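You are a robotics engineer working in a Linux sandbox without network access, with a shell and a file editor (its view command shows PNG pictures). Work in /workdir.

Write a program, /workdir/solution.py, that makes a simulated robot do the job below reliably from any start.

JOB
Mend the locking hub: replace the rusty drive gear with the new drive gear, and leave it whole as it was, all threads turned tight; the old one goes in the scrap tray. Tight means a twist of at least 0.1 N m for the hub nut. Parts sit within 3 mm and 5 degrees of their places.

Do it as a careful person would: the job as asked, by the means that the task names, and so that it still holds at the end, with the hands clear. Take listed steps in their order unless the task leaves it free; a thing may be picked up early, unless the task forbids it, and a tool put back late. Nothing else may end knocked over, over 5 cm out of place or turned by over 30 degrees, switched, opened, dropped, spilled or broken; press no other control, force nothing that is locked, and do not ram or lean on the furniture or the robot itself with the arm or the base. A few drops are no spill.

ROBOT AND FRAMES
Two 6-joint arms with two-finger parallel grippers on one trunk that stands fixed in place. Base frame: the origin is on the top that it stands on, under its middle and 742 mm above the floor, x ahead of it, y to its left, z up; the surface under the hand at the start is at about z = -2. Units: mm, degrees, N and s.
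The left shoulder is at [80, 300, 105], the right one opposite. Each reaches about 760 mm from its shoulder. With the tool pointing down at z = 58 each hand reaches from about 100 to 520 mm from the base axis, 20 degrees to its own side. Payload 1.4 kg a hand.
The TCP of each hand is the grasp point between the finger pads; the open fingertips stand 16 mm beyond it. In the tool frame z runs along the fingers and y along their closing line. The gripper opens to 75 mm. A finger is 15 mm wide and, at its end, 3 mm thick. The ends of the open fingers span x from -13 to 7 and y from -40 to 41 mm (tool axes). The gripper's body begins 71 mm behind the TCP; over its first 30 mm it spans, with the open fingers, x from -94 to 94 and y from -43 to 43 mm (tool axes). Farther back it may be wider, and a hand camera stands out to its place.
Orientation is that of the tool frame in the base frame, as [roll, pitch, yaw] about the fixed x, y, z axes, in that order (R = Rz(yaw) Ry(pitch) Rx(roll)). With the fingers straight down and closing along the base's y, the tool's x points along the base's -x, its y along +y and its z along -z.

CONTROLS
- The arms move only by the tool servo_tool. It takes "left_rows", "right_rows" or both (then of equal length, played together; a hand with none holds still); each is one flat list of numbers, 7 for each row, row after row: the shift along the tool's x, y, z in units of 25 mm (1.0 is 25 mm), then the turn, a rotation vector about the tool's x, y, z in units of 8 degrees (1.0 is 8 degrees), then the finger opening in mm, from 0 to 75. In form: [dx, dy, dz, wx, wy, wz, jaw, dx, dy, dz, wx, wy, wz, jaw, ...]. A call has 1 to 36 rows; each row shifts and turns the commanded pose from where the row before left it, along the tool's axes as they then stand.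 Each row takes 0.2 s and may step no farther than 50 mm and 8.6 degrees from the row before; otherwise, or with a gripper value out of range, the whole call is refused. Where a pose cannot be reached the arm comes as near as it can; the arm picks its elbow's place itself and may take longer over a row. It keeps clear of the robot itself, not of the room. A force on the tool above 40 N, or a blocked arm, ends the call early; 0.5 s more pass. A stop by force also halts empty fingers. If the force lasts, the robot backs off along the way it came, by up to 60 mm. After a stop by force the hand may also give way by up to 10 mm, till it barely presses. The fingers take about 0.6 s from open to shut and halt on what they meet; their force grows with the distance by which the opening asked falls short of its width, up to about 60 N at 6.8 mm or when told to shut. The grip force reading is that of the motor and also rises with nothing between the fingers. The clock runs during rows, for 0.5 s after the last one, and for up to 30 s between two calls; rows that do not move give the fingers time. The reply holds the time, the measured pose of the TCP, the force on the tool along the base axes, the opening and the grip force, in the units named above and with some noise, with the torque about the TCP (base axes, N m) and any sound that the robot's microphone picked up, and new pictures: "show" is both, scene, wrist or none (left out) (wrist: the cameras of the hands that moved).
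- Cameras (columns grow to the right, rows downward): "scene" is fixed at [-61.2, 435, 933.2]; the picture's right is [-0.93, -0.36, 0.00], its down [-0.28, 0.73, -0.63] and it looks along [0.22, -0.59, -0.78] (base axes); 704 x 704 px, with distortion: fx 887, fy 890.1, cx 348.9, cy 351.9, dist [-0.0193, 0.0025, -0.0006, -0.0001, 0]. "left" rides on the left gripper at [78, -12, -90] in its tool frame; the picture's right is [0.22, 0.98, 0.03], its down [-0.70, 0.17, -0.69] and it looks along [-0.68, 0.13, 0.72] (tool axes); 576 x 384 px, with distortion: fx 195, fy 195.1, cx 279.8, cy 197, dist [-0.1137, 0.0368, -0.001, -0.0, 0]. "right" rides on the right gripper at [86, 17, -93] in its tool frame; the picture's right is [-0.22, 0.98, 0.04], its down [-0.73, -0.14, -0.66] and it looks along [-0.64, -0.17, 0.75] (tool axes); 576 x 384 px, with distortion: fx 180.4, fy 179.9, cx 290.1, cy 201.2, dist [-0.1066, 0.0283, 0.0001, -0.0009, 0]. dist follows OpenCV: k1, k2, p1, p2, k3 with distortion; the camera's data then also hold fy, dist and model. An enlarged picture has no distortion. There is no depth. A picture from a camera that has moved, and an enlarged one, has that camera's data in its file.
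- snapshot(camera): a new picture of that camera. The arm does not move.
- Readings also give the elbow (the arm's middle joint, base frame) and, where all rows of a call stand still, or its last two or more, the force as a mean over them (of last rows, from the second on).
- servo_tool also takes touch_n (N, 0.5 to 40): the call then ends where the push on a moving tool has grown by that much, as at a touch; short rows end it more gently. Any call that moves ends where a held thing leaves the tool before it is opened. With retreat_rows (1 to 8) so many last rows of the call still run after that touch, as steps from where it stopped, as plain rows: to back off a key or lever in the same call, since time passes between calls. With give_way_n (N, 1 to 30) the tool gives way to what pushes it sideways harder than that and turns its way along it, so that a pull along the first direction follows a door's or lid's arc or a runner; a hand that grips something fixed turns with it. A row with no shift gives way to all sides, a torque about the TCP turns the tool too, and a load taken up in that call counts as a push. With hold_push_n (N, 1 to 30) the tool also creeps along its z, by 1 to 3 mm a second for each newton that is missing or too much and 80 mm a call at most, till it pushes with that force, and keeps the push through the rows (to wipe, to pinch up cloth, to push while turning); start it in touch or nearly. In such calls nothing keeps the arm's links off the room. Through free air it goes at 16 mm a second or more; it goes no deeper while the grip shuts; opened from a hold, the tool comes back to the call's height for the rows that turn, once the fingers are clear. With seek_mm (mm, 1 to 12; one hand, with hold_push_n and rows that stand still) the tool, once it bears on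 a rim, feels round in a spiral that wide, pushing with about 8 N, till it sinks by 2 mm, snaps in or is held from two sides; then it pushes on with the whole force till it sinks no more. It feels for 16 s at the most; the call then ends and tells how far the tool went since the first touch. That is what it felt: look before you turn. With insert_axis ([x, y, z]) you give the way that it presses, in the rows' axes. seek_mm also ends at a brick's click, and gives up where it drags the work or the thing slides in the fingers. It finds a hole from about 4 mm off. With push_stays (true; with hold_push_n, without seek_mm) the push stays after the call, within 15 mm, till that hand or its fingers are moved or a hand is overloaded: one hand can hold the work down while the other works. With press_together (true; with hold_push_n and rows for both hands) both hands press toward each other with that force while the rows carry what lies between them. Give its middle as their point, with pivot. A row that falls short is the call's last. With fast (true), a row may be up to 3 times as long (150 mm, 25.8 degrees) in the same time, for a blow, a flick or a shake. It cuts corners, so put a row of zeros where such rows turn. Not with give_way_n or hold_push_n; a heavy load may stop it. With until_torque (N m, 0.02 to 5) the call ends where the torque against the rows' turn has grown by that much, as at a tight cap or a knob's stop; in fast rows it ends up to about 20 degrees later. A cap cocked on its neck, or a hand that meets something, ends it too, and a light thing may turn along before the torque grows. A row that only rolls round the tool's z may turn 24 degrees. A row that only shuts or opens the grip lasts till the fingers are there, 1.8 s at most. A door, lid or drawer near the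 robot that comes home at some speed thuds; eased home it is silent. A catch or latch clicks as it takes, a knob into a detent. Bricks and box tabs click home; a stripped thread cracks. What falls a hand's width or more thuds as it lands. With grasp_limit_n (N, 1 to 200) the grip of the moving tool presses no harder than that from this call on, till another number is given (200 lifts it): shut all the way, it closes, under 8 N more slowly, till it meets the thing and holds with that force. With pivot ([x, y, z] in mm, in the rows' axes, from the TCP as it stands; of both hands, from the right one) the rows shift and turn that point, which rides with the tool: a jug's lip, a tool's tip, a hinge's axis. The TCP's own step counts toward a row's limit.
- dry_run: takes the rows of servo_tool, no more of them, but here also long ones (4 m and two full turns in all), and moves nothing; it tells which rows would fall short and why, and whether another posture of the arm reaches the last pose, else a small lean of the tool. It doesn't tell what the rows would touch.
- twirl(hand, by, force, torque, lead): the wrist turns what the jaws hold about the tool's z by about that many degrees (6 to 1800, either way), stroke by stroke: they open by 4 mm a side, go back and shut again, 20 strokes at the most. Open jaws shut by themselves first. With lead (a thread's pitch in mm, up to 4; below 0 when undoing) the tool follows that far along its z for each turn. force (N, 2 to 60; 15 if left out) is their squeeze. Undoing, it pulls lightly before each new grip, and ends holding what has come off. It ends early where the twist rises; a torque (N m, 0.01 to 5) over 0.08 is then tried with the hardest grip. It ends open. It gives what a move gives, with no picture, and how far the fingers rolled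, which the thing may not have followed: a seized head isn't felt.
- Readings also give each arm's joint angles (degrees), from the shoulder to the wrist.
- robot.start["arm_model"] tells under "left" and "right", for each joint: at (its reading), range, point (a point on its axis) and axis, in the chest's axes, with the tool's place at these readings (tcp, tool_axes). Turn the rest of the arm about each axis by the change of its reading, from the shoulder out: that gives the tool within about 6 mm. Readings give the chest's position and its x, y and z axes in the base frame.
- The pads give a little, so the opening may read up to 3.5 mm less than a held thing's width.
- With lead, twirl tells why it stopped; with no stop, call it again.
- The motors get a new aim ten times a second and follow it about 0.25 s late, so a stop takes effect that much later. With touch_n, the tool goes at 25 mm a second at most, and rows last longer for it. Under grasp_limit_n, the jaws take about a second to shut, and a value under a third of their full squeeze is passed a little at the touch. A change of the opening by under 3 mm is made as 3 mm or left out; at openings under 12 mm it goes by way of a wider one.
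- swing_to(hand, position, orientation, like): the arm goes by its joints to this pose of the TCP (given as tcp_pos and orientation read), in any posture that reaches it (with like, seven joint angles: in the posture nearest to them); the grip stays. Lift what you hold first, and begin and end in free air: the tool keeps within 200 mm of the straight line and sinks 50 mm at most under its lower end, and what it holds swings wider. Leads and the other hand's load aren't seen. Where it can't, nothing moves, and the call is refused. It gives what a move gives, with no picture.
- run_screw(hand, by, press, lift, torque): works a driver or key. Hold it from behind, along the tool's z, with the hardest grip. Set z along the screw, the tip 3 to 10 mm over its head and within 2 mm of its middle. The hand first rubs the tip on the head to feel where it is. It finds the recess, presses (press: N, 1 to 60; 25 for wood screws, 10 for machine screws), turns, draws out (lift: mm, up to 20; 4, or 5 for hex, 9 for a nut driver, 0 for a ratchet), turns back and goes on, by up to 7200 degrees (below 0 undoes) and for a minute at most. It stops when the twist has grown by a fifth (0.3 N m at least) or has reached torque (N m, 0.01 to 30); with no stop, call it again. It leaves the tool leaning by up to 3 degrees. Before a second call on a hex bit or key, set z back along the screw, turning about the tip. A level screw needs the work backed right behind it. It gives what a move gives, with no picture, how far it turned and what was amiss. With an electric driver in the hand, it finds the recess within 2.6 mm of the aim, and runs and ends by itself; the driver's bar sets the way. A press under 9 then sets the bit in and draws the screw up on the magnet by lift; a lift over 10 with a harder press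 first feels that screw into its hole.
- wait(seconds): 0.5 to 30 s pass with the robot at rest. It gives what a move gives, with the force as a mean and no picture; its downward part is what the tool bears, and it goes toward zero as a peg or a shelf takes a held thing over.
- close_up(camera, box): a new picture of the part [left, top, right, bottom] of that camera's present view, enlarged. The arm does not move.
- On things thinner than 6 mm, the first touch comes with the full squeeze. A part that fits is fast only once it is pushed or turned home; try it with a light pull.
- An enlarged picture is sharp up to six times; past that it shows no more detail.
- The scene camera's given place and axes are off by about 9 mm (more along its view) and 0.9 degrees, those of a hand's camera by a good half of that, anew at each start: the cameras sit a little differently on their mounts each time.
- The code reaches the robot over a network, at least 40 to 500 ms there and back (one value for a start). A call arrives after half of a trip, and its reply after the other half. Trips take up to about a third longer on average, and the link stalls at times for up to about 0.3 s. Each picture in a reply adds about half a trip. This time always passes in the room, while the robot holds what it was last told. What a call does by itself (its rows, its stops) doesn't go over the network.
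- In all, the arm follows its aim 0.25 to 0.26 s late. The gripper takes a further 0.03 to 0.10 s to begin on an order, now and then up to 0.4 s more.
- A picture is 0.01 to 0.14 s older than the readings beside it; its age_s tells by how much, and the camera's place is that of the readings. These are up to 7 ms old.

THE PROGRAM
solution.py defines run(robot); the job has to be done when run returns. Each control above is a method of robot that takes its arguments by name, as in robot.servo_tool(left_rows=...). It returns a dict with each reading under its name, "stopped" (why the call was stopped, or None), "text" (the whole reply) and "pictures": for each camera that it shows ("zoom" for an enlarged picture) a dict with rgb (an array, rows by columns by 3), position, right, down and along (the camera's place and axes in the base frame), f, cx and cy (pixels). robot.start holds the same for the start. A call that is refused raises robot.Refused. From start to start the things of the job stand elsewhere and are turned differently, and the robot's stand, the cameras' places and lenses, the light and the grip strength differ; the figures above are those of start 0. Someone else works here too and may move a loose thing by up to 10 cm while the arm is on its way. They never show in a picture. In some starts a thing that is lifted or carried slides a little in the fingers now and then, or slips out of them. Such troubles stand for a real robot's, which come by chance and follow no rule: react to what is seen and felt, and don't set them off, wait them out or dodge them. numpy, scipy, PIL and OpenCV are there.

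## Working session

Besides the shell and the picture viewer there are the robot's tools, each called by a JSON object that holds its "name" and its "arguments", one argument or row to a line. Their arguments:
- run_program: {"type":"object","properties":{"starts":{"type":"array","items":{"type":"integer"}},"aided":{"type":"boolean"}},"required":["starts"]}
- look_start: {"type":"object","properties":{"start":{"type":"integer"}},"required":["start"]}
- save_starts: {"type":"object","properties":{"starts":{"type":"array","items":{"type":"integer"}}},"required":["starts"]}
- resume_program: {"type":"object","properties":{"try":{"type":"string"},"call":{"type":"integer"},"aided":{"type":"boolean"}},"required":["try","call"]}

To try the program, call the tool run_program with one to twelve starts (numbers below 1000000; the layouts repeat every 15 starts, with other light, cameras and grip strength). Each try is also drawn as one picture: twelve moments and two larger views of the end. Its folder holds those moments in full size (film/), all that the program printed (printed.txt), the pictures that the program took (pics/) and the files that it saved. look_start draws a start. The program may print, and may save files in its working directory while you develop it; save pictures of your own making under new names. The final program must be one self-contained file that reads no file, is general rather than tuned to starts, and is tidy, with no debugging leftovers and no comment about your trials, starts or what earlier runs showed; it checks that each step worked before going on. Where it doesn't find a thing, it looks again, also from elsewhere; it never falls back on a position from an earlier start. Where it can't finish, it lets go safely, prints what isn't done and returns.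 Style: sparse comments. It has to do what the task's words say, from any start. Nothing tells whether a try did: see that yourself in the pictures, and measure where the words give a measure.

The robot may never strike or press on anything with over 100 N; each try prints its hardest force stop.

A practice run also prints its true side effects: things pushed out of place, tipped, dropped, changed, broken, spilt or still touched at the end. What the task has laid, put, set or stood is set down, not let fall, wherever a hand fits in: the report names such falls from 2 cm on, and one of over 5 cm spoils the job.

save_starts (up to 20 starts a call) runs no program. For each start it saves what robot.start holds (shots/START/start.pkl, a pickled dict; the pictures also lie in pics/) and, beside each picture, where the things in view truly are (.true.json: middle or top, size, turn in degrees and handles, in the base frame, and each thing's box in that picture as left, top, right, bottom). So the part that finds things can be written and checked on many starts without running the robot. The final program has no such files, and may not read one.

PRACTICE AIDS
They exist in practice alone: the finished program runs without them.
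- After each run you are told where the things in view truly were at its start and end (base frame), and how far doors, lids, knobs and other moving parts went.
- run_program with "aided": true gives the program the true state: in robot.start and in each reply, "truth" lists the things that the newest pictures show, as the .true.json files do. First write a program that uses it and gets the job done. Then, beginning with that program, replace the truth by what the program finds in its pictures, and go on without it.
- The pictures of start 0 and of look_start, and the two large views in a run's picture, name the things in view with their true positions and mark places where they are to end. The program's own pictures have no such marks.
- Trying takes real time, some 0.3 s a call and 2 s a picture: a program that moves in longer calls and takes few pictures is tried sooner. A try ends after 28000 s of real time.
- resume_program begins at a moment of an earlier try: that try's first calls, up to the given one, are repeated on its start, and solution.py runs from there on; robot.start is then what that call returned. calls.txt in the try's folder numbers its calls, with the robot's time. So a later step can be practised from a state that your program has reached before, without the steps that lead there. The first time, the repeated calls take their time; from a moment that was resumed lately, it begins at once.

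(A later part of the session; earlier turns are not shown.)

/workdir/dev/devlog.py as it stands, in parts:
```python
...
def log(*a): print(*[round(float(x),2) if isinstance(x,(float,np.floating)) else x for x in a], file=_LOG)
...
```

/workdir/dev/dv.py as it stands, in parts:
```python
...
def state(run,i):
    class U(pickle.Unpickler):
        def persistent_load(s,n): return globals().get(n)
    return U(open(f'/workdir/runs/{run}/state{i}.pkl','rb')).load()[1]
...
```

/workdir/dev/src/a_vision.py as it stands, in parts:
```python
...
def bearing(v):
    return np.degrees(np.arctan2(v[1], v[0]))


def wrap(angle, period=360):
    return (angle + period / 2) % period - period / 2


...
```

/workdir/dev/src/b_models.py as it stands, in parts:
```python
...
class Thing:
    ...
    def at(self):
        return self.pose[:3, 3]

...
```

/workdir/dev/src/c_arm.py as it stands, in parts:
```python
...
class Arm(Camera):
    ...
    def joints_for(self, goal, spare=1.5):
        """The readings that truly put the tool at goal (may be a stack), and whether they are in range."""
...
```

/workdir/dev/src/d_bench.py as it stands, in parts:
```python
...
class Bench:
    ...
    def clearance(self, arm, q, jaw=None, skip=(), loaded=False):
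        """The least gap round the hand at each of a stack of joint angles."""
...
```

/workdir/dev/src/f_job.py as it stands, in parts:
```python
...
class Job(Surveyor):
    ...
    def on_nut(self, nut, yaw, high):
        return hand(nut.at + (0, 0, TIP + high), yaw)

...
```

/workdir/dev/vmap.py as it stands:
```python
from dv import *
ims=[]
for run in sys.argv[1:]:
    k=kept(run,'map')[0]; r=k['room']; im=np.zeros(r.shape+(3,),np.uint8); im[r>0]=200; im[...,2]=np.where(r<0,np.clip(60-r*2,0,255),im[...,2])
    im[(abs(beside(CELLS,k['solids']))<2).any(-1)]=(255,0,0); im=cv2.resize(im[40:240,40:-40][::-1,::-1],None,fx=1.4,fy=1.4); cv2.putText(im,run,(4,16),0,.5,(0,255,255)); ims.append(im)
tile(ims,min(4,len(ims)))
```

{"name": "run_program", "arguments": {
  "starts": [0,2,3,10,1,6,7,9],
  "aided": true
}}

```text
start 0: the program ran to its end; ended at 911 s after 487 calls; force stops 0; side effects: lh gear is still touched; picture: runs/027_start0/film.png
truly, at the start (base frame, mm): new drive gear middle [131.0, -8.0, 8.0], turned -134.0 degrees; hub cap middle [184.0, -167.0, 83.0], turned -95.0 degrees; hub nut middle [211.0, -169.0, 106.0], turned -41.0 degrees; hub nut middle [161.0, -134.0, 105.0], turned -137.0 degrees; hub nut middle [156.0, -195.0, 105.0], turned -49.0 degrees; scrap top [239.0, -418.0, 2.0], turned -100.0 degrees; brake cleaner can middle [576.0, 336.0, 91.0], turned -70.0 degrees; leaflet middle [492.0, -107.0, 128.0], turned -90.0 degrees; scrap tray middle [239.0, -418.0, 13.0], turned -100.0 degrees; washer rest middle [306.0, -22.0, 10.0], turned -119.0 degrees; oxygen sensor box middle [787.0, 283.0, 27.0], turned 107.0 degrees
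truly, at the end (base frame, mm): bronze washer middle [176.0, -166.0, 52.0], turned -94.0 degrees; new drive gear middle [176.0, -166.0, 64.0], turned 175.0 degrees; return spring middle [339.0, -163.0, 6.0], turned 16.0 degrees; hub cap middle [223.0, -576.0, 30.0], turned 122.0 degrees; hub nut middle [312.0, -291.0, 3.0], turned -89.0 degrees; hub nut middle [325.0, -234.0, 3.0], turned -157.0 degrees; hub nut middle [148.0, -528.0, 3.0], turned 81.0 degrees; rusty drive gear middle [252.0, -434.0, 12.0], turned -94.0 degrees; scrap top [239.0, -418.0, 2.0], turned -100.0 degrees; washer rest middle [306.0, -22.0, 10.0], turned -119.0 degrees; scrap tray middle [239.0, -418.0, 13.0], turned -100.0 degrees; leaflet middle [492.0, -107.0, 128.0], turned -90.0 degrees; brake cleaner can cap middle [576.0, 336.0, 179.0], turned -70.0 degrees; brake cleaner can middle [576.0, 336.0, 91.0], turned -70.0 degrees
fitting the new gear                                  ~~~~~~~~~~~~^^^^^^^^^^
  File "solution.py", line 1411, in install
    raise Stuck(f"the {thing.name} doesn't go home")
<run_path>.Stuck: the new gear doesn't go home

start 2: the program ran to its end; ended at 1789 s after 912 calls; force stops 0; side effects: none; picture: runs/027_start2/film.png
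truly, at the start (base frame, mm): new drive gear middle [160.0, 332.0, 6.0], turned -132.0 degrees; hub cap middle [207.0, 119.0, 87.0], turned -94.0 degrees; hub nut middle [237.0, 117.0, 111.0], turned 12.0 degrees; hub nut middle [182.0, 154.0, 110.0], turned 168.0 degrees; hub nut middle [177.0, 88.0, 110.0], turned 126.0 degrees; scrap top [167.0, -122.0, -1.0], turned -132.0 degrees; washer rest middle [323.0, 320.0, 8.0], turned -101.0 degrees; leaflet middle [479.0, 114.0, 138.0], turned -94.0 degrees; wheel studs box middle [575.0, -390.0, 21.0], turned -93.0 degrees; scrap tray middle [167.0, -122.0, 9.0], turned -132.0 degrees; headlamp bulb box middle [757.0, -342.0, 46.0], turned 135.0 degrees
truly, at the end (base frame, mm): bronze washer middle [199.0, 120.0, 54.0], turned -94.0 degrees; new drive gear middle [199.0, 120.0, 67.0], turned -64.0 degrees; return spring middle [199.0, 120.0, 86.0], turned -94.0 degrees; hub cap middle [207.0, 120.0, 87.0], turned -94.0 degrees; hub nut middle [237.0, 117.0, 109.0], turned -147.0 degrees; hub nut middle [182.0, 154.0, 109.0], turned -83.0 degrees; hub nut middle [177.0, 88.0, 109.0], turned 146.0 degrees; rusty drive gear middle [148.0, -93.0, 10.0], turned -137.0 degrees; scrap top [167.0, -122.0, -1.0], turned -132.0 degrees; washer rest middle [323.0, 320.0, 8.0], turned -101.0 degrees; scrap tray middle [167.0, -122.0, 9.0], turned -132.0 degrees; leaflet middle [479.0, 114.0, 138.0], turned -94.0 degrees; wheel studs box middle [575.0, -390.0, 21.0], turned -93.0 degrees

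start 3: the program ran to its end; ended at 2186 s after 1567 calls; force stops 0; side effects: none; picture: runs/027_start3/film.png
truly, at the start (base frame, mm): new drive gear middle [-31.0, 105.0, 8.0], turned -101.0 degrees; hub cap middle [173.0, -36.0, 92.0], turned -80.0 degrees; hub nut middle [204.0, -31.0, 117.0], turned 115.0 degrees; hub nut middle [139.0, -7.0, 117.0], turned 3.0 degrees; hub nut middle [151.0, -75.0, 116.0], turned 11.0 degrees; scrap top [267.0, -374.0, 0.0], turned -35.0 degrees; scrap tray middle [267.0, -374.0, 10.0], turned -35.0 degrees; washer rest middle [237.0, 207.0, 10.0], turned -111.0 degrees; brake cleaner can middle [455.0, 524.0, 95.0], turned -26.0 degrees; brake cleaner can cap middle [455.0, 524.0, 188.0], turned -26.0 degrees; leaflet middle [471.0, 7.0, 127.0], turned -76.0 degrees; wheel studs box middle [656.0, -433.0, 21.0], turned -66.0 degrees
truly, at the end (base frame, mm): new drive gear middle [164.0, -37.0, 71.0], turned 70.0 degrees; hub cap middle [173.0, -36.0, 92.0], turned -80.0 degrees; hub nut middle [204.0, -31.0, 115.0], turned -123.0 degrees; hub nut middle [139.0, -7.0, 115.0], turned -30.0 degrees; hub nut middle [151.0, -75.0, 115.0], turned -58.0 degrees; rusty drive gear middle [245.0, -396.0, 12.0], turned -89.0 degrees; scrap top [267.0, -374.0, 0.0], turned -35.0 degrees; scrap tray middle [267.0, -374.0, 11.0], turned -35.0 degrees; brake cleaner can cap middle [455.0, 524.0, 188.0], turned -26.0 degrees; washer rest middle [237.0, 207.0, 10.0], turned -111.0 degrees; brake cleaner can middle [455.0, 524.0, 95.0], turned -26.0 degrees; leaflet middle [472.0, 7.0, 127.0], turned -76.0 degrees

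start 10: the program ran to its end; ended at 1879 s after 1282 calls; force stops 0; side effects: none; picture: runs/027_start10/film.png
truly, at the start (base frame, mm): new drive gear middle [232.0, -7.0, 5.0], turned 75.0 degrees; hub cap middle [101.0, 89.0, 85.0], turned 79.0 degrees; hub nut middle [73.0, 95.0, 109.0], turned -130.0 degrees; hub nut middle [122.0, 52.0, 107.0], turned 79.0 degrees; hub nut middle [135.0, 116.0, 110.0], turned 21.0 degrees; scrap top [247.0, 348.0, -2.0], turned 79.0 degrees; scrap tray middle [247.0, 348.0, 9.0], turned 79.0 degrees
truly, at the end (base frame, mm): bronze washer middle [110.0, 88.0, 53.0], turned 79.0 degrees; new drive gear middle [110.0, 88.0, 65.0], turned 49.0 degrees; hub cap middle [101.0, 89.0, 85.0], turned 79.0 degrees; hub nut middle [73.0, 95.0, 107.0], turned 50.0 degrees; hub nut middle [122.0, 52.0, 107.0], turned 92.0 degrees; hub nut middle [135.0, 116.0, 107.0], turned 36.0 degrees; rusty drive gear middle [242.0, 338.0, 9.0], turned -167.0 degrees; scrap top [247.0, 348.0, -2.0], turned 79.0 degrees; scrap tray middle [247.0, 348.0, 9.0], turned 79.0 degrees; leaflet middle [-154.0, 171.0, 120.0], turned 89.0 degrees

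start 1: the program did not end by itself; ended at 133 s after 64 calls; force stops 0; side effects: none; picture: runs/027_start1/film.png
truly, at the start (base frame, mm): new drive gear middle [203.0, -135.0, 6.0], turned 111.0 degrees; hub cap middle [134.0, 50.0, 86.0], turned 82.0 degrees; hub nut middle [105.0, 54.0, 109.0], turned 142.0 degrees; hub nut middle [156.0, 14.0, 107.0], turned 82.0 degrees; hub nut middle [165.0, 78.0, 108.0], turned -47.0 degrees; scrap top [250.0, 434.0, -1.0], turned 105.0 degrees; scrap tray middle [250.0, 434.0, 9.0], turned 105.0 degrees; washer rest middle [9.0, -175.0, 8.0], turned 32.0 degrees
truly, at the end (base frame, mm): new drive gear middle [203.0, -135.0, 6.0], turned 111.0 degrees; hub cap middle [134.0, 50.0, 86.0], turned 82.0 degrees; hub nut middle [105.0, 54.0, 109.0], turned 142.0 degrees; hub nut middle [156.0, 14.0, 107.0], turned 82.0 degrees; hub nut middle [165.0, 78.0, 108.0], turned -47.0 degrees; scrap top [250.0, 434.0, -1.0], turned 105.0 degrees; scrap tray middle [250.0, 434.0, 9.0], turned 105.0 degrees; washer rest middle [9.0, -175.0, 8.0], turned 32.0 degrees

start 6: the program ran to its end; ended at 1066 s after 657 calls; force stops 0; side effects: none; picture: runs/027_start6/film.png
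truly, at the start (base frame, mm): new drive gear middle [263.0, -11.0, 9.0], turned 129.0 degrees; hub cap middle [96.0, 95.0, 87.0], turned 82.0 degrees; hub nut middle [68.0, 100.0, 110.0], turned -45.0 degrees; hub nut middle [118.0, 60.0, 108.0], turned 82.0 degrees; hub nut middle [127.0, 123.0, 108.0], turned 82.0 degrees; scrap top [227.0, 474.0, 3.0], turned 138.0 degrees; scrap tray middle [227.0, 474.0, 13.0], turned 138.0 degrees
truly, at the end (base frame, mm): new drive gear middle [263.0, -11.0, 9.0], turned 129.0 degrees; hub cap middle [96.0, 95.0, 87.0], turned 82.0 degrees; hub nut middle [263.0, 142.0, 4.0], turned 52.0 degrees; hub nut middle [277.0, 260.0, 4.0], turned 141.0 degrees; hub nut middle [127.0, 123.0, 114.0], turned 49.0 degrees; scrap top [227.0, 474.0, 3.0], turned 138.0 degrees; wheel studs box middle [-195.0, 650.0, 25.0], turned 37.0 degrees; scrap tray middle [227.0, 474.0, 13.0], turned 138.0 degrees; headlamp bulb box middle [-442.0, 607.0, 53.0], turned -119.0 degrees; washer rest middle [-55.0, -113.0, 11.0], turned 67.0 degrees
undoing nut 3 et_down(arm, pose)
    ~~~~~~~~~~~~~^^^^^^^^^^^
  File "solution.py", line 1286, in set_down
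    raise Stuck(f"the {thing.name} found no level ground")
<run_path>.Stuck: the nut found no level ground

start 7: the program ran to its end; ended at 2092 s after 1089 calls; force stops 0; side effects: none; picture: runs/027_start7/film.png
truly, at the start (base frame, mm): new drive gear middle [52.0, 112.0, 6.0], turned -116.0 degrees; hub cap middle [191.0, -65.0, 87.0], turned -90.0 degrees; hub nut middle [220.0, -65.0, 110.0], turned 106.0 degrees; hub nut middle [163.0, -32.0, 111.0], turned 30.0 degrees; hub nut middle [163.0, -98.0, 112.0], turned -115.0 degrees; scrap top [167.0, -488.0, -1.0], turned -96.0 degrees; leaflet middle [445.0, -171.0, 136.0], turned -102.0 degrees; brake cleaner can middle [554.0, 438.0, 92.0], turned -104.0 degrees; brake cleaner can cap middle [554.0, 438.0, 183.0], turned -104.0 degrees; washer rest middle [283.0, 98.0, 8.0], turned -116.0 degrees; scrap tray middle [167.0, -488.0, 8.0], turned -96.0 degrees; wheel studs box middle [536.0, -609.0, 21.0], turned -126.0 degrees; oxygen sensor box middle [797.0, 466.0, 26.0], turned 84.0 degrees
truly, at the end (base frame, mm): new drive gear middle [182.0, -65.0, 67.0], turned -60.0 degrees; hub cap middle [191.0, -65.0, 87.0], turned -90.0 degrees; hub nut middle [220.0, -65.0, 110.0], turned 179.0 degrees; hub nut middle [163.0, -32.0, 110.0], turned -152.0 degrees; hub nut middle [163.0, -98.0, 110.0], turned -155.0 degrees; rusty drive gear middle [144.0, -491.0, 10.0], turned 110.0 degrees; scrap top [167.0, -488.0, -1.0], turned -96.0 degrees; scrap tray middle [167.0, -488.0, 8.0], turned -96.0 degrees; leaflet middle [445.0, -171.0, 136.0], turned -102.0 degrees; brake cleaner can cap middle [554.0, 438.0, 183.0], turned -104.0 degrees; brake cleaner can middle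 [554.0, 438.0, 92.0], turned -104.0 degrees; washer rest middle [283.0, 98.0, 8.0], turned -116.0 degrees; wheel studs box middle [536.0, -609.0, 21.0], turned -126.0 degrees

start 9: the program ran to its end; ended at 838 s after 531 calls; force stops 0; side effects: the hand isn't clear of lh nut1; picture: runs/027_start9/film.png
truly, at the start (base frame, mm): new drive gear middle [133.0, -9.0, 2.0], turned -100.0 degrees; hub cap middle [190.0, -121.0, 76.0], turned -87.0 degrees; hub nut middle [216.0, -120.0, 98.0], turned -147.0 degrees; hub nut middle [163.0, -93.0, 96.0], turned -87.0 degrees; hub nut middle [166.0, -153.0, 97.0], turned -124.0 degrees; scrap top [274.0, -542.0, -3.0], turned -124.0 degrees; leaflet middle [480.0, -166.0, 123.0], turned -78.0 degrees; brake cleaner can middle [564.0, 396.0, 98.0], turned -29.0 degrees; brake cleaner can cap middle [564.0, 396.0, 198.0], turned -29.0 degrees; washer rest middle [279.0, 115.0, 4.0], turned -109.0 degrees; scrap tray middle [274.0, -542.0, 7.0], turned -124.0 degrees; wheel studs box middle [613.0, -656.0, 16.0], turned -100.0 degrees
truly, at the end (base frame, mm): new drive gear middle [133.0, -9.0, 2.0], turned -100.0 degrees; hub cap middle [190.0, -121.0, 76.0], turned -87.0 degrees; hub nut middle [322.0, -268.0, -2.0], turned 38.0 degrees; hub nut middle [163.0, -93.0, 96.0], turned -59.0 degrees; hub nut middle [166.0, -153.0, 97.0], turned -124.0 degrees; scrap top [274.0, -542.0, -3.0], turned -124.0 degrees; washer rest middle [279.0, 115.0, 4.0], turned -109.0 degrees; brake cleaner can middle [564.0, 396.0, 98.0], turned -29.0 degrees; leaflet middle [480.0, -166.0, 123.0], turned -78.0 degrees
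undoing nut 2                           ~~~~~~~~~~~~~~~~^^^^^^^^^^
  File "solution.py", line 1448, in plan_stroke
    raise Stuck("there is no room to turn a nut")
<run_path>.Stuck: there is no room to turn a nut
```

```bash
cd /workdir/dev; cat > sm.py <<'E'
import sys,glob,re
for d in sorted(glob.glob('/workdir/runs/'+sys.argv[1]+'*')):
    t=0;n=0;out=[];last=None;cnt={}
    for l in open(d+'/log.txt'):
        m=re.match(r'   #(\d+) .* t=(\d+)',l)
        if m:
            n,t=m.groups()
            if '!!' in l:
                x=l.split('!!')[1].strip(); x=re.sub(r'stopped in row \d+ \(\w+ hand\): ','',x)
                h=re.findall(r'heard: \w+',x); x=re.sub(r'[\d.]+','',x)[:28]+' '.join(h)
                if x!=last: out.append(f'[#{n} {x}]')
                last=x
        elif l.startswith('==='): out.append(f'S{l.split()[2]}@{t}'); last=None
        elif l.startswith('TROUBLE'): out.append(f'<#{n} {l[8:60].strip()}>')
    print(d.split('/')[-1],' '.join(out))
E
python3 sm.py 027; tail -5 ../runs/027_start1/log.txt | cut -c1-200; cat ../runs/027_start1/printed.txt | tail -5
```

```text
027_start0 S0@0 S1@128 S2@128 S3@288 S4@450 S5@638 S6@686 S7@722 S8@772 <#425 the new gear doesn't go home 9 ['install']> <#456 the new gear doesn't go home 9 ['install']> <#487 the new gear doesn't go home 9 ['install']>
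027_start1 S0@0
027_start10 S0@0 S1@117 S2@117 S3@426 S4@621 S5@747 S6@790 S7@833 S8@872 S9@926 S10@977 S11@1046 [#951 the torque grew by the amoun] S12@1408 [#1118 the torque grew by the amoun] S13@1649 [#1259 the torque grew by the amoun] S14@1874 S15@1879
027_start2 S0@0 S1@124 S2@166 S3@292 S4@437 S5@593 S6@644 [#304 the held thing left the tool] <#304 the spring slipped out of the fingers 24 ['remove',> S7@721 S8@764 <#396 the new gear doesn't go home 9 ['install']> S9@890 S10@946 S11@1029 [#624 the torque grew by the amoun] S12@1276 [#745 the torque grew by the amoun] S13@1507 [#783 the held thing left the tool] <#783 the nut slipped out of the fingers 24 ['fasten', 'in> [#890 the torque grew by the amoun] S14@1782 S15@1788
027_start3 S0@0 S1@120 S2@197 S3@318 S4@591 S5@746 S6@785 S7@820 S8@859 <#564 the new gear doesn't go home 9 ['install']> <#594 the new gear doesn't go home 9 ['install']> S9@974 S10@1020 S11@1088 [#844 the torque grew by the amoun] S12@1318 [#1152 the torque grew by the amoun] S13@1699 [#1283 the torque grew by the amoun] S14@2179 S15@2186
027_start6 S0@0 S1@127 S2@127 S3@435 S4@832 <#636 the nut found no level ground 15 ['remove', 'park',> <#646 the nut found no level ground 15 ['remove', 'park',> <#657 the nut found no level ground 15 ['remove', 'park',>
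027_start7 S0@0 S1@165 S2@226 S3@407 S4@573 S5@719 S6@759 S7@812 S8@857 <#429 the new gear doesn't go home 9 ['install']> <#462 the new gear doesn't go home 9 ['install']> S9@1018 S10@1076 S11@1156 [#719 the torque grew by the amoun] S12@1479 [#906 the torque grew by the amoun] S13@1776 [#1067 the torque grew by the amoun] S14@2082 S15@2092
027_start9 S0@0 S1@122 S2@122 <#446 a nut doesn't come off 12 ['remove', 'unscrew']> S3@817 <#527 there is no room to turn a nut 18 ['remove', 'unscre> <#529 there is no room to turn a nut 18 ['remove', 'unscre> <#531 there is no room to turn a nut 18 ['remove', 'unscre>
refit [152.58  51.97   0.2 ] 171.81 101.4 6.36
   #60 se r 19  t=121 p=234.0,-384.1,201.0 o=-178.9,11.3,155.2 F=1.6,-0.6,0.0 T=0.03,-0.02,0.02 j=20.0 g=0.0
behold scene 0.79 0.75 [20.55  8.85  2.7   0.43 -0.12  0.27]
tray [257.78 435.13  -0.81] 14.53 [183.13 143.98]
inspect new gear scene 0.43 [-1.54  0.68 -1.89 -0.5  -1.11 -9.53]
```

```bash
cd /workdir/dev; ls -la ../runs/027_start1 | head -20; tail -3 ../runs/027_start1/calls.txt | cut -c1-200; free -m; dmesg 2>/dev/null | tail -3; awk '/=== step 8/,/TROUBLE/' ../runs/027_start0/log.txt | tail -42 | cut -c1-140
```

```text
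total 17012
drwxr-xr-x  5 agent agent     4096 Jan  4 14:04 .
drwxr-xr-x 62 agent agent     4096 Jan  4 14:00 ..
-rw-r--r--  1 agent agent     1273 Jan  1  1970 calls.txt
drwxr-xr-x  2 agent agent     4096 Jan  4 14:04 film
-rw-r--r--  1 agent agent  1229230 Jan  1  1970 film.png
drwxr-xr-x  2 agent agent     4096 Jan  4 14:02 keep
-rw-r--r--  1 agent agent     4075 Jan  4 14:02 log.txt
drwxr-xr-x  2 agent agent     4096 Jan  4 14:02 pics
-rw-r--r--  1 agent agent        0 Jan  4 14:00 printed.txt
-rw-r--r--  1 agent agent    79666 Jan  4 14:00 solution.py
-rw-r--r--  1 agent agent 16075770 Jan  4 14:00 state0.pkl
62 121.2 s close_up
63 132.3 s snapshot
64 132.6 s close_up
               total        used        free      shared  buff/cache   available
Mem:            3984         346        3668          13         187        3638
Swap:              0           0           0
   #388 se r 3  t=786 p=133.7,-13.3,23.8 o=179.6,-2.2,-131.5 F=-0.6,0.3,1.2 T=-0.01,0.01,0.0 j=58.3 g=0.0
   #389 se r 2  t=787 p=133.8,-12.3,21.1 o=179.6,-2.4,-131.4 F=-1.7,-2.3,-0.4 T=0.0,-0.04,-0.03 j=58.3 g=0.1
   #390 se r 2  t=788 p=134.3,-9.7,22.1 o=179.7,-1.8,-131.5 F=-0.3,-1.1,0.1 T=-0.01,0.03,0.0 j=58.3 g=0.0
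   #391 se r 1 grasp_=200 t=790 p=134.5,-9.5,22.1 o=179.6,-1.7,-131.3 F=0.6,0.9,1.2 T=0.04,0.01,0.02 j=43.4 g=60.3
picked new gear 43.4 43.76
   #392 se r 9  t=792 p=134.3,-12.3,61.4 o=179.9,-2.5,-131.3 F=-0.2,-1.2,-1.9 T=0.04,-0.02,0.02 j=43.4 g=59.7
   #393 se r 2  t=793 p=134.5,-10.3,64.8 o=179.5,-1.9,-131.3 F=0.2,0.4,-2.1 T=0.04,-0.02,-0.02 j=43.4 g=60.3
inspect new gear right 0.55 [-0.17 -0.61  1.54 -0.01 -0.04 -0.09]
   #395 se r 14  t=798 p=177.2,-170.6,139.4 o=-179.0,-3.1,177.5 F=-0.7,-0.2,-0.8 T=0.0,0.01,0.03 j=43.4 g=59.8
behold right 0.89 0.88 [-0.24  0.23  0.32  0.06  0.    0.02]
inspect new gear right 0.5 [ 0.15  0.34 -1.03 -0.43  0.67  0.1 ]
over seat [ 3.12 -0.73 60.19 -1.01  0.12 -0.33] ('T', [175.0, -169.0, 127.0], 175.0, 1)
   #399 se r 4  t=800 p=174.9,-169.3,117.5 o=-179.0,-2.7,177.8 F=1.5,1.1,-0.6 T=0.0,0.01,0.05 j=43.4 g=59.8
   #400 se r 2  t=802 p=175.4,-168.5,118.1 o=-179.2,-2.4,177.8 F=1.0,0.1,-0.7 T=-0.04,0.0,0.01 j=43.4 g=59.9
   #401 se r 2  t=803 p=176.3,-167.8,117.9 o=-179.4,-2.2,177.9 F=1.3,-0.3,-1.3 T=0.03,0.03,0.0 j=43.4 g=60.0
behold right 0.84 0.83 [-0.28  0.46 -0.23 -0.03  0.02  0.22]
inspect new gear right 0.47 [ 0.01 -0.07 -0.02 -0.08 -0.07 -0.06]
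over seat [ 0.75  0.3  39.   -0.07  0.02 -0.24] ('T', [175.0, -166.0, 106.0], 175.0, 0)
   #405 se r 2  t=805 p=174.9,-167.5,116.6 o=-179.4,-1.9,178.0 F=0.2,0.4,0.1 T=-0.01,0.01,0.01 j=43.4 g=60.5
   #406 se r 2  t=806 p=176.1,-167.7,115.8 o=-179.3,-2.1,178.1 F=-1.4,-0.5,-0.8 T=0.0,0.03,0.0 j=43.4 g=59.7
   #407 se r 2  t=807 p=175.5,-167.7,114.5 o=-179.3,-2.2,178.1 F=0.2,0.2,-1.5 T=0.01,0.0,-0.02 j=43.4 g=60.3
behold right 0.83 0.81 [ 0.39 -0.18 -0.02 -0.01  0.02 -0.22]
inspect new gear right 0.46 [-0.   -0.01  0.01 -0.02 -0.01  0.  ]
over seat [-0.03 -0.63 35.62 -0.12 -0.08  0.19] ('T', [174.0, -166.0, 102.0], 176.0, 0)
   #411 se r 2  t=809 p=176.0,-168.2,114.5 o=-179.3,-2.2,178.1 F=0.0,1.6,-1.1 T=-0.01,-0.02,-0.03 j=43.4 g=60.0
   #412 se r 2  t=810 p=175.7,-167.6,114.6 o=-179.4,-2.2,177.9 F=0.3,-0.3,-1.7 T=-0.03,-0.01,0.02 j=43.4 g=60.5
   #413 se r 3  t=812 p=175.6,-168.0,109.8 o=-179.4,-2.2,177.8 F=1.3,0.0,0.3 T=0.0,0.0,-0.03 j=43.4 g=59.8
   #414 se r 3  t=813 p=177.0,-168.4,105.2 o=-179.4,-1.8,177.8 F=0.5,0.5,-0.1 T=-0.02,0.0,-0.02 j=43.4 g=60.3
   #415 se r 3  t=814 p=177.0,-168.5,101.1 o=-179.5,-1.7,177.8 F=1.0,0.1,-1.2 T=0.01,0.02,0.0 j=43.4 g=59.5
   #416 se r 3  t=816 p=177.0,-168.3,97.0 o=-179.5,-1.6,177.8 F=0.1,1.2,-0.6 T=-0.02,-0.02,-0.02 j=43.4 g=59.9
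   #417 se r 3  t=817 p=177.3,-168.0,96.6 o=-179.6,-1.5,177.8 F=1.0,0.2,4.1 T=-0.03,0.08,-0.05 j=43.4 g=59.9
   #418 se r 3  t=818 p=176.8,-167.4,95.6 o=-179.8,-1.4,178.0 F=2.3,-0.1,6.6 T=-0.01,0.12,0.0 j=43.4 g=60.0
lowered 16.83
   #419 se r 35  t=826 p=177.3,-168.4,91.2 o=-179.4,-1.9,178.0 F=0.2,2.0,-0.3 T=0.0,-0.02,0.04 j=43.3 g=59.8
   #420 se r 3  t=827 p=176.6,-168.0,85.9 o=-179.4,-1.8,177.8 F=1.6,-0.5,-0.5 T=-0.03,0.03,0.03 j=43.3 g=59.8
   #421 se r 3  t=828 p=176.4,-168.1,81.3 o=-179.5,-1.7,177.7 F=1.8,-0.2,-1.3 T=-0.02,0.01,0.01 j=43.3 g=60.0
   #422 se r 3  t=830 p=176.5,-168.0,77.5 o=-179.6,-1.6,177.7 F=1.0,-0.2,0.1 T=-0.03,0.05,0.01 j=43.3 g=59.9
   #423 se r 3  t=831 p=176.8,-168.0,76.1 o=-179.7,-1.5,177.7 F=-0.3,-1.1,3.5 T=0.0,0.05,0.0 j=43.3 g=60.1
   #424 se r 3  t=832 p=176.9,-167.7,76.0 o=-179.7,-1.5,177.7 F=2.3,-1.2,9.0 T=-0.02,0.14,0.0 j=43.3 g=59.7
lowered -2.82
   #425 se r 3  t=834 p=176.8,-168.0,76.2 o=-179.6,-1.5,177.7 F=0.5,0.7,0.2 T=0.0,-0.02,0.03 j=43.3 g=60.0
TROUBLE the new gear doesn't go home 9 ['install']
```

```bash
cd /workdir/dev; for r in 0 2 3 7 10; do echo "== $r $(grep refit ../runs/027_start$r/log.txt | tail -1)"; awk '/=== step 5/,/=== step 11/' ../runs/027_start$r/log.txt | grep -v '^ ' | awk '/=== step/{printf "\nS%s ",$3; f=0} /^inspect/&&f<2{f++; printf "%s | ",substr($0,index($0," 0.")) } /^inspect washer/{printf "W%s ",$4} /^lowered/{printf "L%s ",$2} /^seated/{printf "%s ",substr($0,1,index($0,"]"))} END{print ""}' | sed 's/  */ /g'; done
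```

```text
== 0 refit [ 180.57 -163.36    3.17] -3.93 95.1 5.68

S5 0.57 [ 0.19 -0.14 -0.43 0.02 0.1 0.4 ] | 0.56 [ 0.81 -0.07 -0.03 0.26 -0.24 -0.57] | L3.01 
S6 0.63 [-0.1 0.1 0.3 0.07 0.12 -0.05] | 0.61 [-0. 0.52 0.02 0.15 0.26 0.22] | L-1.22 
S7 0.45 [ 1. -0.13 -2.27 -0.1 0.5 0. ] | 0.35 [ 0.53 0.24 0.19 -0.24 -0.27 -0.19] | W0.37 W0.84 W0.88 L-0.56 
S8 0.73 [ 0.34 5.52 0.66 -0.18 -0.29 -0.04] | 0.61 [-0.54 -0.51 0.36 -0.1 -0.24 0.21] | L16.83 L-2.82 L31.56 L-2.92 L18.28 L-2.66 
== 2 refit [208.78 117.92   0.78] -4.76 102.8 6.18

S5 0.6 [-0.06 0.07 -0.02 0.07 0. -0.06] | 0.58 [ 0.33 0.01 0.11 -0.03 -0.07 0.11] | L2.53 
S6 0.64 [ 0.05 0.1 -0.16 0.07 0.03 -0.07] | 0.61 [-0.64 -0.37 0.39 -0. 0.08 0.23] | L-1.96 
S7 0.44 [ 1.09 0.3 -2.32 0.18 0.28 0.11] | 0.36 [-0.61 -0.67 -0.08 0.09 0.18 -0.11] | W0.87 W0.86 L1.21 
S8 0.68 [ 3.82 -1.21 1.33 0.35 -0.29 0.21] | 0.6 [ 0.19 -0.4 0.35 0.12 -0.25 -0.09] | L15.04 L-2.58 L17.41 L-2.36 seated [ 1.07 -1.38 -2.48 0.13 -0.09 -0.15] 
S9 0.74 [ 2.6 1.43 0.86 0.04 -0.18 0.38] | 0.71 [ 0.59 -0.15 -0.37 0.01 0.1 -0.28] | L-0.11 seated [ 0.54 0.72 0.12 -0.04 0.29 0.17] 
S10 0.64 [ 0.43 -1.8 0.68 -0.36 0.06 0.37] | 0.63 [-0.82 0.26 -0.16 -0.03 -0.04 -0.05] | L-0.51 seated [-0.04 0.4 0.14 -0.14 0. -0.66] 
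S11 
== 3 refit [159.07 -36.59   1.13] 10.94 107.3 7.72

S5 0.56 [-0.05 0.2 -0.34 -0.04 0.12 0.12] | 0.56 [ 0.49 -0.27 -0.06 0.24 -0.04 -0.5 ] | L-0.73 
S6 0.62 [-0.1 0.12 0.32 0.23 0.04 0.06] | 0.63 [ 0.38 -0.34 0.01 -0.02 0.28 -0.34] | L-2.89 
S7 0.42 [ 1.22 -0.22 -2.55 -0.07 0.41 -0.08] | 0.29 [-0.45 0.51 0.35 0.3 -0.13 0.15] | W0.75 W0.78 L-3.03 
S8 0.64 [-1.77 4.79 2.35 0.5 -0.08 -0.02] | 0.46 [ 0.43 0.08 0.63 0.42 0.52 -0.04] | L-2.65 L-2.73 L-2.49 seated [-1.51 0.38 -2.22 0.23 -0.25 -0.32] 
S9 0.71 [ 1.67 -1.08 -0.58 -0.17 0.09 -0.38] | 0.57 [-0.59 -0.16 0.2 -0.03 0.27 -0.4 ] | L0.68 seated [-0.87 1. 0.45 -0.09 0.53 0.7 ] 
S10 0.58 [ 0.49 2.62 0.49 0.37 -0.15 -0.18] | 0.56 [-1.59 0.22 0.08 0.34 -0.13 0.01] | L-0.99 seated [ 0.06 0.18 -0.12 0.29 0.03 0.18] 
S11 
== 7 refit [180.33 -68.2   -0.81] -0.6 103.3 7.57

S5 0.59 [-0.01 0.03 -0.14 -0.03 0.08 0.04] | 0.59 [ 0.43 -0.05 -0.4 0.3 -0.18 -0.35] | L1.14 
S6 0.58 [-0.12 0.04 -0.11 0.19 0.09 -0.3 ] | 0.59 [ 1.15 -0.56 0.38 -0.06 0.12 -0.2 ] | L-1.55 
S7 0.49 [-0.3 1.14 -2.77 0.01 -0.08 -0.1 ] | 0.34 [-0.67 0.73 0.51 -0.37 -0.05 0.08] | W0.72 W0.79 L3.45 
S8 0.73 [ 3.49 3.25 3.14 -0.03 -0.03 0.49] | 0.54 [ 0.69 0.44 1.01 0.16 -0.27 -0.14] | L13.61 L-2.55 L18.89 L-2.52 L-0.99 seated [ 0.85 0.82 -2.22 -0.2 0.16 -0.18] 
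S9 0.67 [ 0.44 0.57 -0.1 0.05 0.01 -0.16] | 0.58 [-0.29 -0.39 -0.4 -0.27 -0.27 0.19] | L0.23 seated [ 0.64 -0.9 0.19 0.1 0.15 0.12] 
S10 0.64 [-0.95 1.05 -1.55 0.02 -0.06 -0.08] | 0.58 [ 0.42 0.61 0.43 0.32 -0.07 -0.24] | L-0.71 seated [-0.05 -0.43 -0.03 0.2 0.03 0.03] 
S11 
== 10 refit [114.18  89.26  -2.12] 166.65 102.3 7.98

S5 0.59 [ 0.16 -0.22 -0. -0.09 -0.17 -0.1 ] | 0.61 [-0.32 -0.21 0.2 0.08 0.1 0.32] | L2.69 
S6 0.67 [-0.06 -0.03 0.39 0.43 0.38 -0.11] | 0.64 [ 0.41 0.08 0.13 -0.07 -0.06 0.08] | L0.33 
S7 0.45 [-1.06 0.89 -2.62 -0.16 0.14 0.09] | 0.33 [ 0.9 0.73 0.37 -0.04 -0.19 -0.39] | W0.85 W0.88 L-1.93 
S8 0.08 [13.17 -4.54 0.05 0.1 -0.07 1.22] | 0.37 [-4.82 -0.94 -0.62 0.82 -1.17 11.92] | L-1.22 seated [ 1.12 -1.26 -2.53 0.19 0.2 -0.35] 
S9 0.75 [-1.55 -0.48 -0.25 -0.18 0.19 1. ] | 0.73 [-0.08 1.2 -0.2 -0.2 -0.15 -0.03] | L-0.66 seated [ 0.2 -0.08 0.37 0.29 0.32 0.8 ] 
S10 0.64 [-0.68 0.99 -0.88 0.11 -0.15 -0.13] | 0.62 [ 0.16 0.04 0.5 0.09 -0.02 0.05] | L-0.13 seated [ 0.31 -0.35 0.22 0.09 0.01 -0.1 ] 
S11 
```

```bash
cd /workdir/dev; awk '/#625 /,/#646 /' ../runs/027_start6/log.txt | cut -c1-140; grep refit ../runs/027_start[69]/log.txt | sed -n '7p;14p'; grep '^stroke\|===\|TROU' ../runs/027_start9/log.txt | awk 'NR<14||NR>62' | cut -c1-100
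```

```text
   #625 se l 2  t=1005 p=124.9,117.8,147.2 o=-179.9,-2.4,-125.4 F=-0.5,0.0,-0.6 T=-0.01,0.01,-0.03 j=0.0 g=41.8
inspect nut left 0.16 [-5.26  2.4  -0.52 -0.48  0.39  4.69]
inspect nut left 0.81 [ -1.24   1.74 -12.62   0.15  -1.18  23.74]
   #628 se l 25  t=1012 p=306.7,367.8,77.3 o=-178.3,-0.3,-164.4 F=0.3,0.6,-0.7 T=0.02,0.03,-0.02 j=0.0 g=41.6
park nut [296. 372.] 0
   #630 se l 5  t=1014 p=306.1,370.5,43.5 o=-178.0,-0.2,-164.2 F=0.4,-0.4,0.9 T=0.02,0.04,0.02 j=0.0 g=41.0
   #631 se l 3  t=1016 p=306.2,371.5,40.6 o=-178.0,-0.2,-164.2 F=0.1,-1.0,0.7 T=0.02,0.0,0.02 j=0.0 g=41.4
   #632 se l 3  t=1017 p=306.8,371.5,35.8 o=-178.0,-0.1,-164.2 F=-0.4,0.0,1.3 T=0.02,0.0,-0.02 j=0.0 g=41.2
   #633 se l 3  t=1018 p=306.1,371.9,31.8 o=-178.0,-0.2,-164.2 F=0.3,0.2,0.4 T=0.04,0.01,-0.01 j=0.0 g=41.2
   #634 se l 3  t=1020 p=306.6,372.2,26.3 o=-178.0,-0.1,-164.2 F=-0.1,-0.9,1.3 T=0.01,0.02,0.0 j=0.0 g=41.1
   #635 se l 3  t=1021 p=305.7,371.9,22.2 o=-178.0,-0.1,-164.2 F=-0.6,-0.1,1.4 T=0.03,0.05,0.01 j=0.0 g=41.3
lowered -11.49
   #636 se l 2  t=1022 p=305.5,370.0,22.5 o=-178.1,-0.3,-164.4 F=-1.4,-0.2,-1.0 T=0.01,-0.01,-0.04 j=0.0 g=41.7
TROUBLE the nut found no level ground 15 ['remove', 'park', 'set_down']
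   #637 se l 19  t=1027 p=305.8,368.8,161.0 o=-178.1,0.0,-164.0 F=-1.0,-0.3,-0.8 T=0.0,-0.04,0.02 j=0.0 g=41.8
   #638 se l 16  t=1031 p=261.5,60.8,78.4 o=-177.6,0.0,129.3 F=-0.9,-0.1,-0.2 T=0.02,0.02,0.0 j=0.0 g=41.4
park nut [260.  72.] 3
   #640 se l 5  t=1033 p=264.9,61.8,44.9 o=-177.6,0.1,129.8 F=0.0,-0.6,0.5 T=0.03,0.0,0.01 j=0.0 g=41.4
   #641 se l 3  t=1034 p=265.1,61.1,43.1 o=-177.6,0.2,129.8 F=-0.2,0.8,0.0 T=0.01,-0.01,0.03 j=0.0 g=41.6
   #642 se l 3  t=1035 p=265.0,61.0,37.2 o=-177.6,0.0,129.8 F=-0.6,0.4,-0.2 T=0.02,-0.01,0.04 j=0.0 g=41.7
   #643 se l 3  t=1037 p=265.1,60.8,33.3 o=-177.6,0.2,129.8 F=-0.1,-0.1,0.5 T=0.0,0.05,-0.04 j=0.0 g=41.5
   #644 se l 3  t=1038 p=265.2,61.2,29.6 o=-177.6,0.2,129.9 F=0.3,0.8,0.6 T=0.01,0.03,0.01 j=0.0 g=42.0
   #645 se l 3  t=1039 p=264.8,61.8,24.5 o=-177.6,0.2,129.9 F=-0.6,0.1,0.5 T=-0.03,0.04,0.0 j=0.0 g=41.5
lowered -10.41
   #646 se l 2  t=1040 p=266.6,60.2,26.1 o=-177.6,0.3,129.9 F=-1.2,1.3,-0.4 T=0.0,0.02,-0.03 j=0.0 g=41.5
../runs/027_start6/log.txt:refit [102.92  93.67   2.82] 171.67 98.6 6.73
../runs/027_start9/log.txt:refit [ 168.82 -122.88   -2.79] 4.55 93.5 5.88
=== step 0 begins after call 0 cpu 0
=== step 1 begins after call 64 cpu 30
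=== step 2 begins after call 64 cpu 30
stroke 105.93 4 4.78 32.29 11.3 ('T', [216.0, -120.0, 98.0], -147.0, 0)
stroke 106.81 4 151.77 172.29 11.6 ('T', [216.0, -120.0, 99.0], -119.0, 0)
stroke 106.16 4 -7.02 32.29 11.3 ('T', [216.0, -120.0, 99.0], -99.0, 0)
stroke 107.1 4 152.09 172.29 11.3 ('T', [216.0, -120.0, 99.0], -59.0, 0)
stroke 106.64 4 -9.17 32.29 11.3 ('T', [216.0, -120.0, 99.0], -40.0, 0)
stroke 107.66 4 151.68 172.29 11.3 ('T', [216.0, -120.0, 99.0], 0.0, 0)
stroke 106.83 4 -7.63 32.29 11.3 ('T', [216.0, -120.0, 99.0], 21.0, 0)
stroke 107.51 4 152.06 172.29 11.4 ('T', [216.0, -120.0, 99.0], 61.0, 0)
stroke 107.54 4 -7.0 32.29 11.3 ('T', [216.0, -120.0, 99.0], 82.0, 0)
stroke 107.93 4 152.13 172.29 11.3 ('T', [216.0, -120.0, 99.0], 121.0, 0)
stroke 112.75 4 152.27 172.29 11.6 ('T', [216.0, -120.0, 104.0], -179.0, 0)
TROUBLE a nut doesn't come off 12 ['remove', 'unscrew']
stroke 112.22 4 -7.51 32.35 11.3 ('T', [216.0, -120.0, 104.0], -159.0, 0)
stroke 113.42 4 152.37 172.35 11.3 ('T', [216.0, -120.0, 104.0], -119.0, 0)
stroke 112.91 4 -7.04 32.35 11.3 ('T', [216.0, -120.0, 104.0], -98.0, 0)
stroke 113.77 4 152.2 172.35 11.3 ('T', [216.0, -120.0, 105.0], -59.0, 0)
stroke 113.25 4 -7.12 32.35 11.3 ('T', [216.0, -120.0, 105.0], -38.0, 0)
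stroke 113.99 4 152.45 172.35 11.3 ('T', [216.0, -120.0, 105.0], 1.0, 0)
stroke 113.2 4 -7.07 32.35 11.3 ('T', [216.0, -120.0, 105.0], 22.0, 0)
=== step 3 begins after call 516 cpu 58
stroke 103.96 4 124.38 152.41 11.3 ('T', [163.0, -93.0, 96.0], -87.0, 0)
TROUBLE there is no room to turn a nut 18 ['remove', 'unscrew', 'take_nut', 'plan_stroke']
TROUBLE there is no room to turn a nut 18 ['remove', 'unscrew', 'reach_nut', 'plan_stroke']
TROUBLE there is no room to turn a nut 18 ['remove', 'unscrew', 'reach_nut', 'plan_stroke']
```

```bash
cd /workdir/dev; awk '/#612 /,/#625 /' ../runs/027_start6/log.txt | cut -c1-140; cat > p1.py <<'E'
from dv import *
j=state(sys.argv[1],2); arm=j.arm; b=j.bench
for nut in j.nuts:
    out=bearing(nut.at[:2]-arm.base); yaws=out+np.arange(-130,131,10)
    print('nut',round(out), 'to centre',round(wrap(bearing(j.hub.at[:2]-nut.at[:2])-out)))
    for high in (4,7):
        q,f=arm.joints_for([j.on_nut(nut,y,high) for y in yaws],spare=4)
        for jaw in (15*nut.size,23): print(high,round(jaw),' '.join(f'{c:4.1f}' if ok else '  - ' for c,ok in zip(b.clearance(arm,q,jaw,[nut]),f)))
E
python3 p1.py 027_start9; python3 vmap.py 027_start9 027_start6 027_start3 027_start10
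```

```text
   #612 se l 2  t=977 p=123.9,113.2,133.2 o=178.9,2.5,34.5 F=0.5,0.2,1.1 T=-0.01,-0.02,-0.01 j=22.9 g=0.1
   #613 se l 2  t=978 p=122.6,115.9,130.7 o=179.7,2.2,34.2 F=-0.4,-0.5,0.3 T=0.0,-0.03,0.0 j=22.9 g=0.1
   #614 se l 1 grasp_=40 t=980 p=122.3,116.8,130.7 o=179.9,2.3,34.3 F=1.3,1.1,-0.1 T=-0.06,0.0,0.0 j=12.0 g=32.9
stroke 108.58 5 -144.52 55.93 12.0 ('T', [127.0, 123.0, 114.0], -115.0, 0)
   #615 se l 22 fast=True t=985 p=123.4,118.3,134.0 o=178.5,-1.9,-125.8 F=-0.4,-0.8,-3.5 T=-0.04,-0.05,0.01 j=12.2 g=32.8
   #616 se l 1 grasp_=200 t=986 p=124.1,117.4,138.1 o=179.7,-2.4,-125.7 F=0.9,0.1,-0.4 T=0.01,-0.01,-0.01 j=23.1 g=0.1
   #617 se l 20 fast=True t=991 p=121.3,112.0,139.2 o=176.6,1.6,-5.6 F=-1.7,-0.3,4.1 T=0.05,-0.01,0.04 j=22.9 g=0.0
inspect nut left 0.69 [ 0.64 -0.94 -0.05  0.01  0.06 21.38]
   #619 se l 5  t=993 p=127.4,113.1,138.4 o=177.4,0.9,16.0 F=0.0,0.0,4.5 T=0.1,0.03,-0.03 j=22.9 g=0.1
   #620 se l 2  t=994 p=126.3,113.0,138.1 o=177.4,1.0,15.8 F=1.0,-0.1,7.1 T=0.12,0.05,-0.01 j=22.9 g=0.0
   #621 se l 2  t=995 p=126.0,113.1,138.1 o=177.4,1.0,16.0 F=0.6,0.6,7.3 T=0.11,0.07,-0.06 j=22.9 g=0.1
   #622 se l 1 grasp_=40 t=997 p=124.9,119.2,137.7 o=178.9,0.8,16.4 F=1.3,0.1,10.4 T=0.03,0.03,-0.01 j=0.0 g=41.9
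stroke 109.23 4 -162.69 55.93 0.0 ('T', [127.0, 123.0, 114.0], 49.0, 0)
   #623 se l 23 fast=True t=1002 p=125.8,114.7,141.6 o=-179.8,-2.8,-125.4 F=0.4,0.0,0.1 T=0.02,0.01,0.02 j=0.0 g=41.5
   #624 se l 3  t=1004 p=125.5,114.5,146.9 o=-179.5,-2.9,-125.5 F=0.0,0.6,-0.7 T=-0.04,-0.06,-0.02 j=0.0 g=41.6
   #625 se l 2  t=1005 p=124.9,117.8,147.2 o=-179.9,-2.4,-125.4 F=-0.5,0.0,-0.6 T=-0.01,0.01,-0.03 j=0.0 g=41.8
nut 51 to centre 133
4 14   -   2.1  2.1  2.1  2.3  2.5  2.8  3.2  3.6  3.4  3.0  2.7  2.4  2.2  2.1  2.1  2.2  2.3  2.5  2.3  2.3  2.3  2.4  2.6  2.9  3.3   - 
4 23   -   3.1  3.1  3.1  3.1  3.9  4.9  5.1  6.1  5.6  5.0  4.7  3.5  3.1  3.1  3.1  3.1  3.1  3.1  3.1  3.1  3.1  3.2  4.1  4.9  5.2   - 
7 14   -   2.1  2.1  2.1  2.3  2.5  2.8  3.2  3.6  3.4  3.0  2.7  2.4  2.2  2.1  2.1  2.2  2.3  2.5  2.3  2.3  2.3  2.4  2.6  2.9  3.3   - 
7 23   -   6.1  6.1  6.1  6.1  6.5  7.1  7.5  7.8  7.7  7.3  7.0  6.3  6.1  6.1  6.1  6.1  6.1  6.1  6.1  6.1  6.1  6.2  6.7  7.3  7.7   - 
nut 67 to centre -122
4 14   -   3.7  3.3  3.0  0.8  1.6  2.3  2.3  2.3  2.5  2.4  2.2  2.1  2.1  2.2  2.4  2.7  3.0  3.4  3.6  3.2  2.9  2.6  2.3  2.2  2.1   - 
4 23   -   6.2  5.3  4.9  2.7 -0.1 -0.2  1.9  1.2  3.0  3.1  3.1  2.3  3.0  3.1  3.4  4.5  4.9  5.5  6.2  5.2  4.9  4.0  3.2  3.1  3.1   - 
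7 14   -   3.7  3.3  3.0  2.7  2.5  2.3  2.3  2.3  2.5  2.4  2.2  2.1  2.1  2.2  2.4  2.7  3.0  3.4  3.6  3.2  2.9  2.6  2.3  2.2  2.1   - 
7 23   -   8.1  7.7  6.9  4.2  2.1  0.3  1.9  1.8  3.3  4.9  4.2  2.5  3.0  5.0  6.3  7.0  7.3  7.6  7.9  7.5  7.1  6.6  6.1  6.1  5.6   - 
nut 57 to centre 7
4 14   -   2.1  2.1  2.1  2.3  2.5  2.4  2.3  2.3  2.4  0.7  1.9  3.1  3.5  3.7  1.5  0.9  2.7  2.4  2.3  2.3  2.3  2.5  2.3  2.2  2.1   - 
4 23   -   3.1  2.4  2.9  3.1  3.1  2.0  1.4  0.9 -0.2  1.1  4.2  5.0  5.8  5.1  2.7  0.2 -0.2  1.4  1.2  2.3  3.1  3.1  2.7  2.5  3.1   - 
7 14   -   2.1  2.1  2.1  2.3  2.5  2.4  2.3  2.3  2.4  2.5  2.8  3.1  3.5  3.7  3.3  2.7  2.7  2.4  2.3  2.3  2.3  2.5  2.3  2.2  2.1   - 
7 23   -   4.0  2.5  3.1  5.3  4.0  2.4  1.9  1.2  0.8  3.2  5.4  7.5  7.9  6.7  4.3  2.6  0.6  1.5  1.8  2.7  4.2  4.9  2.9  2.5  4.3   - 
```

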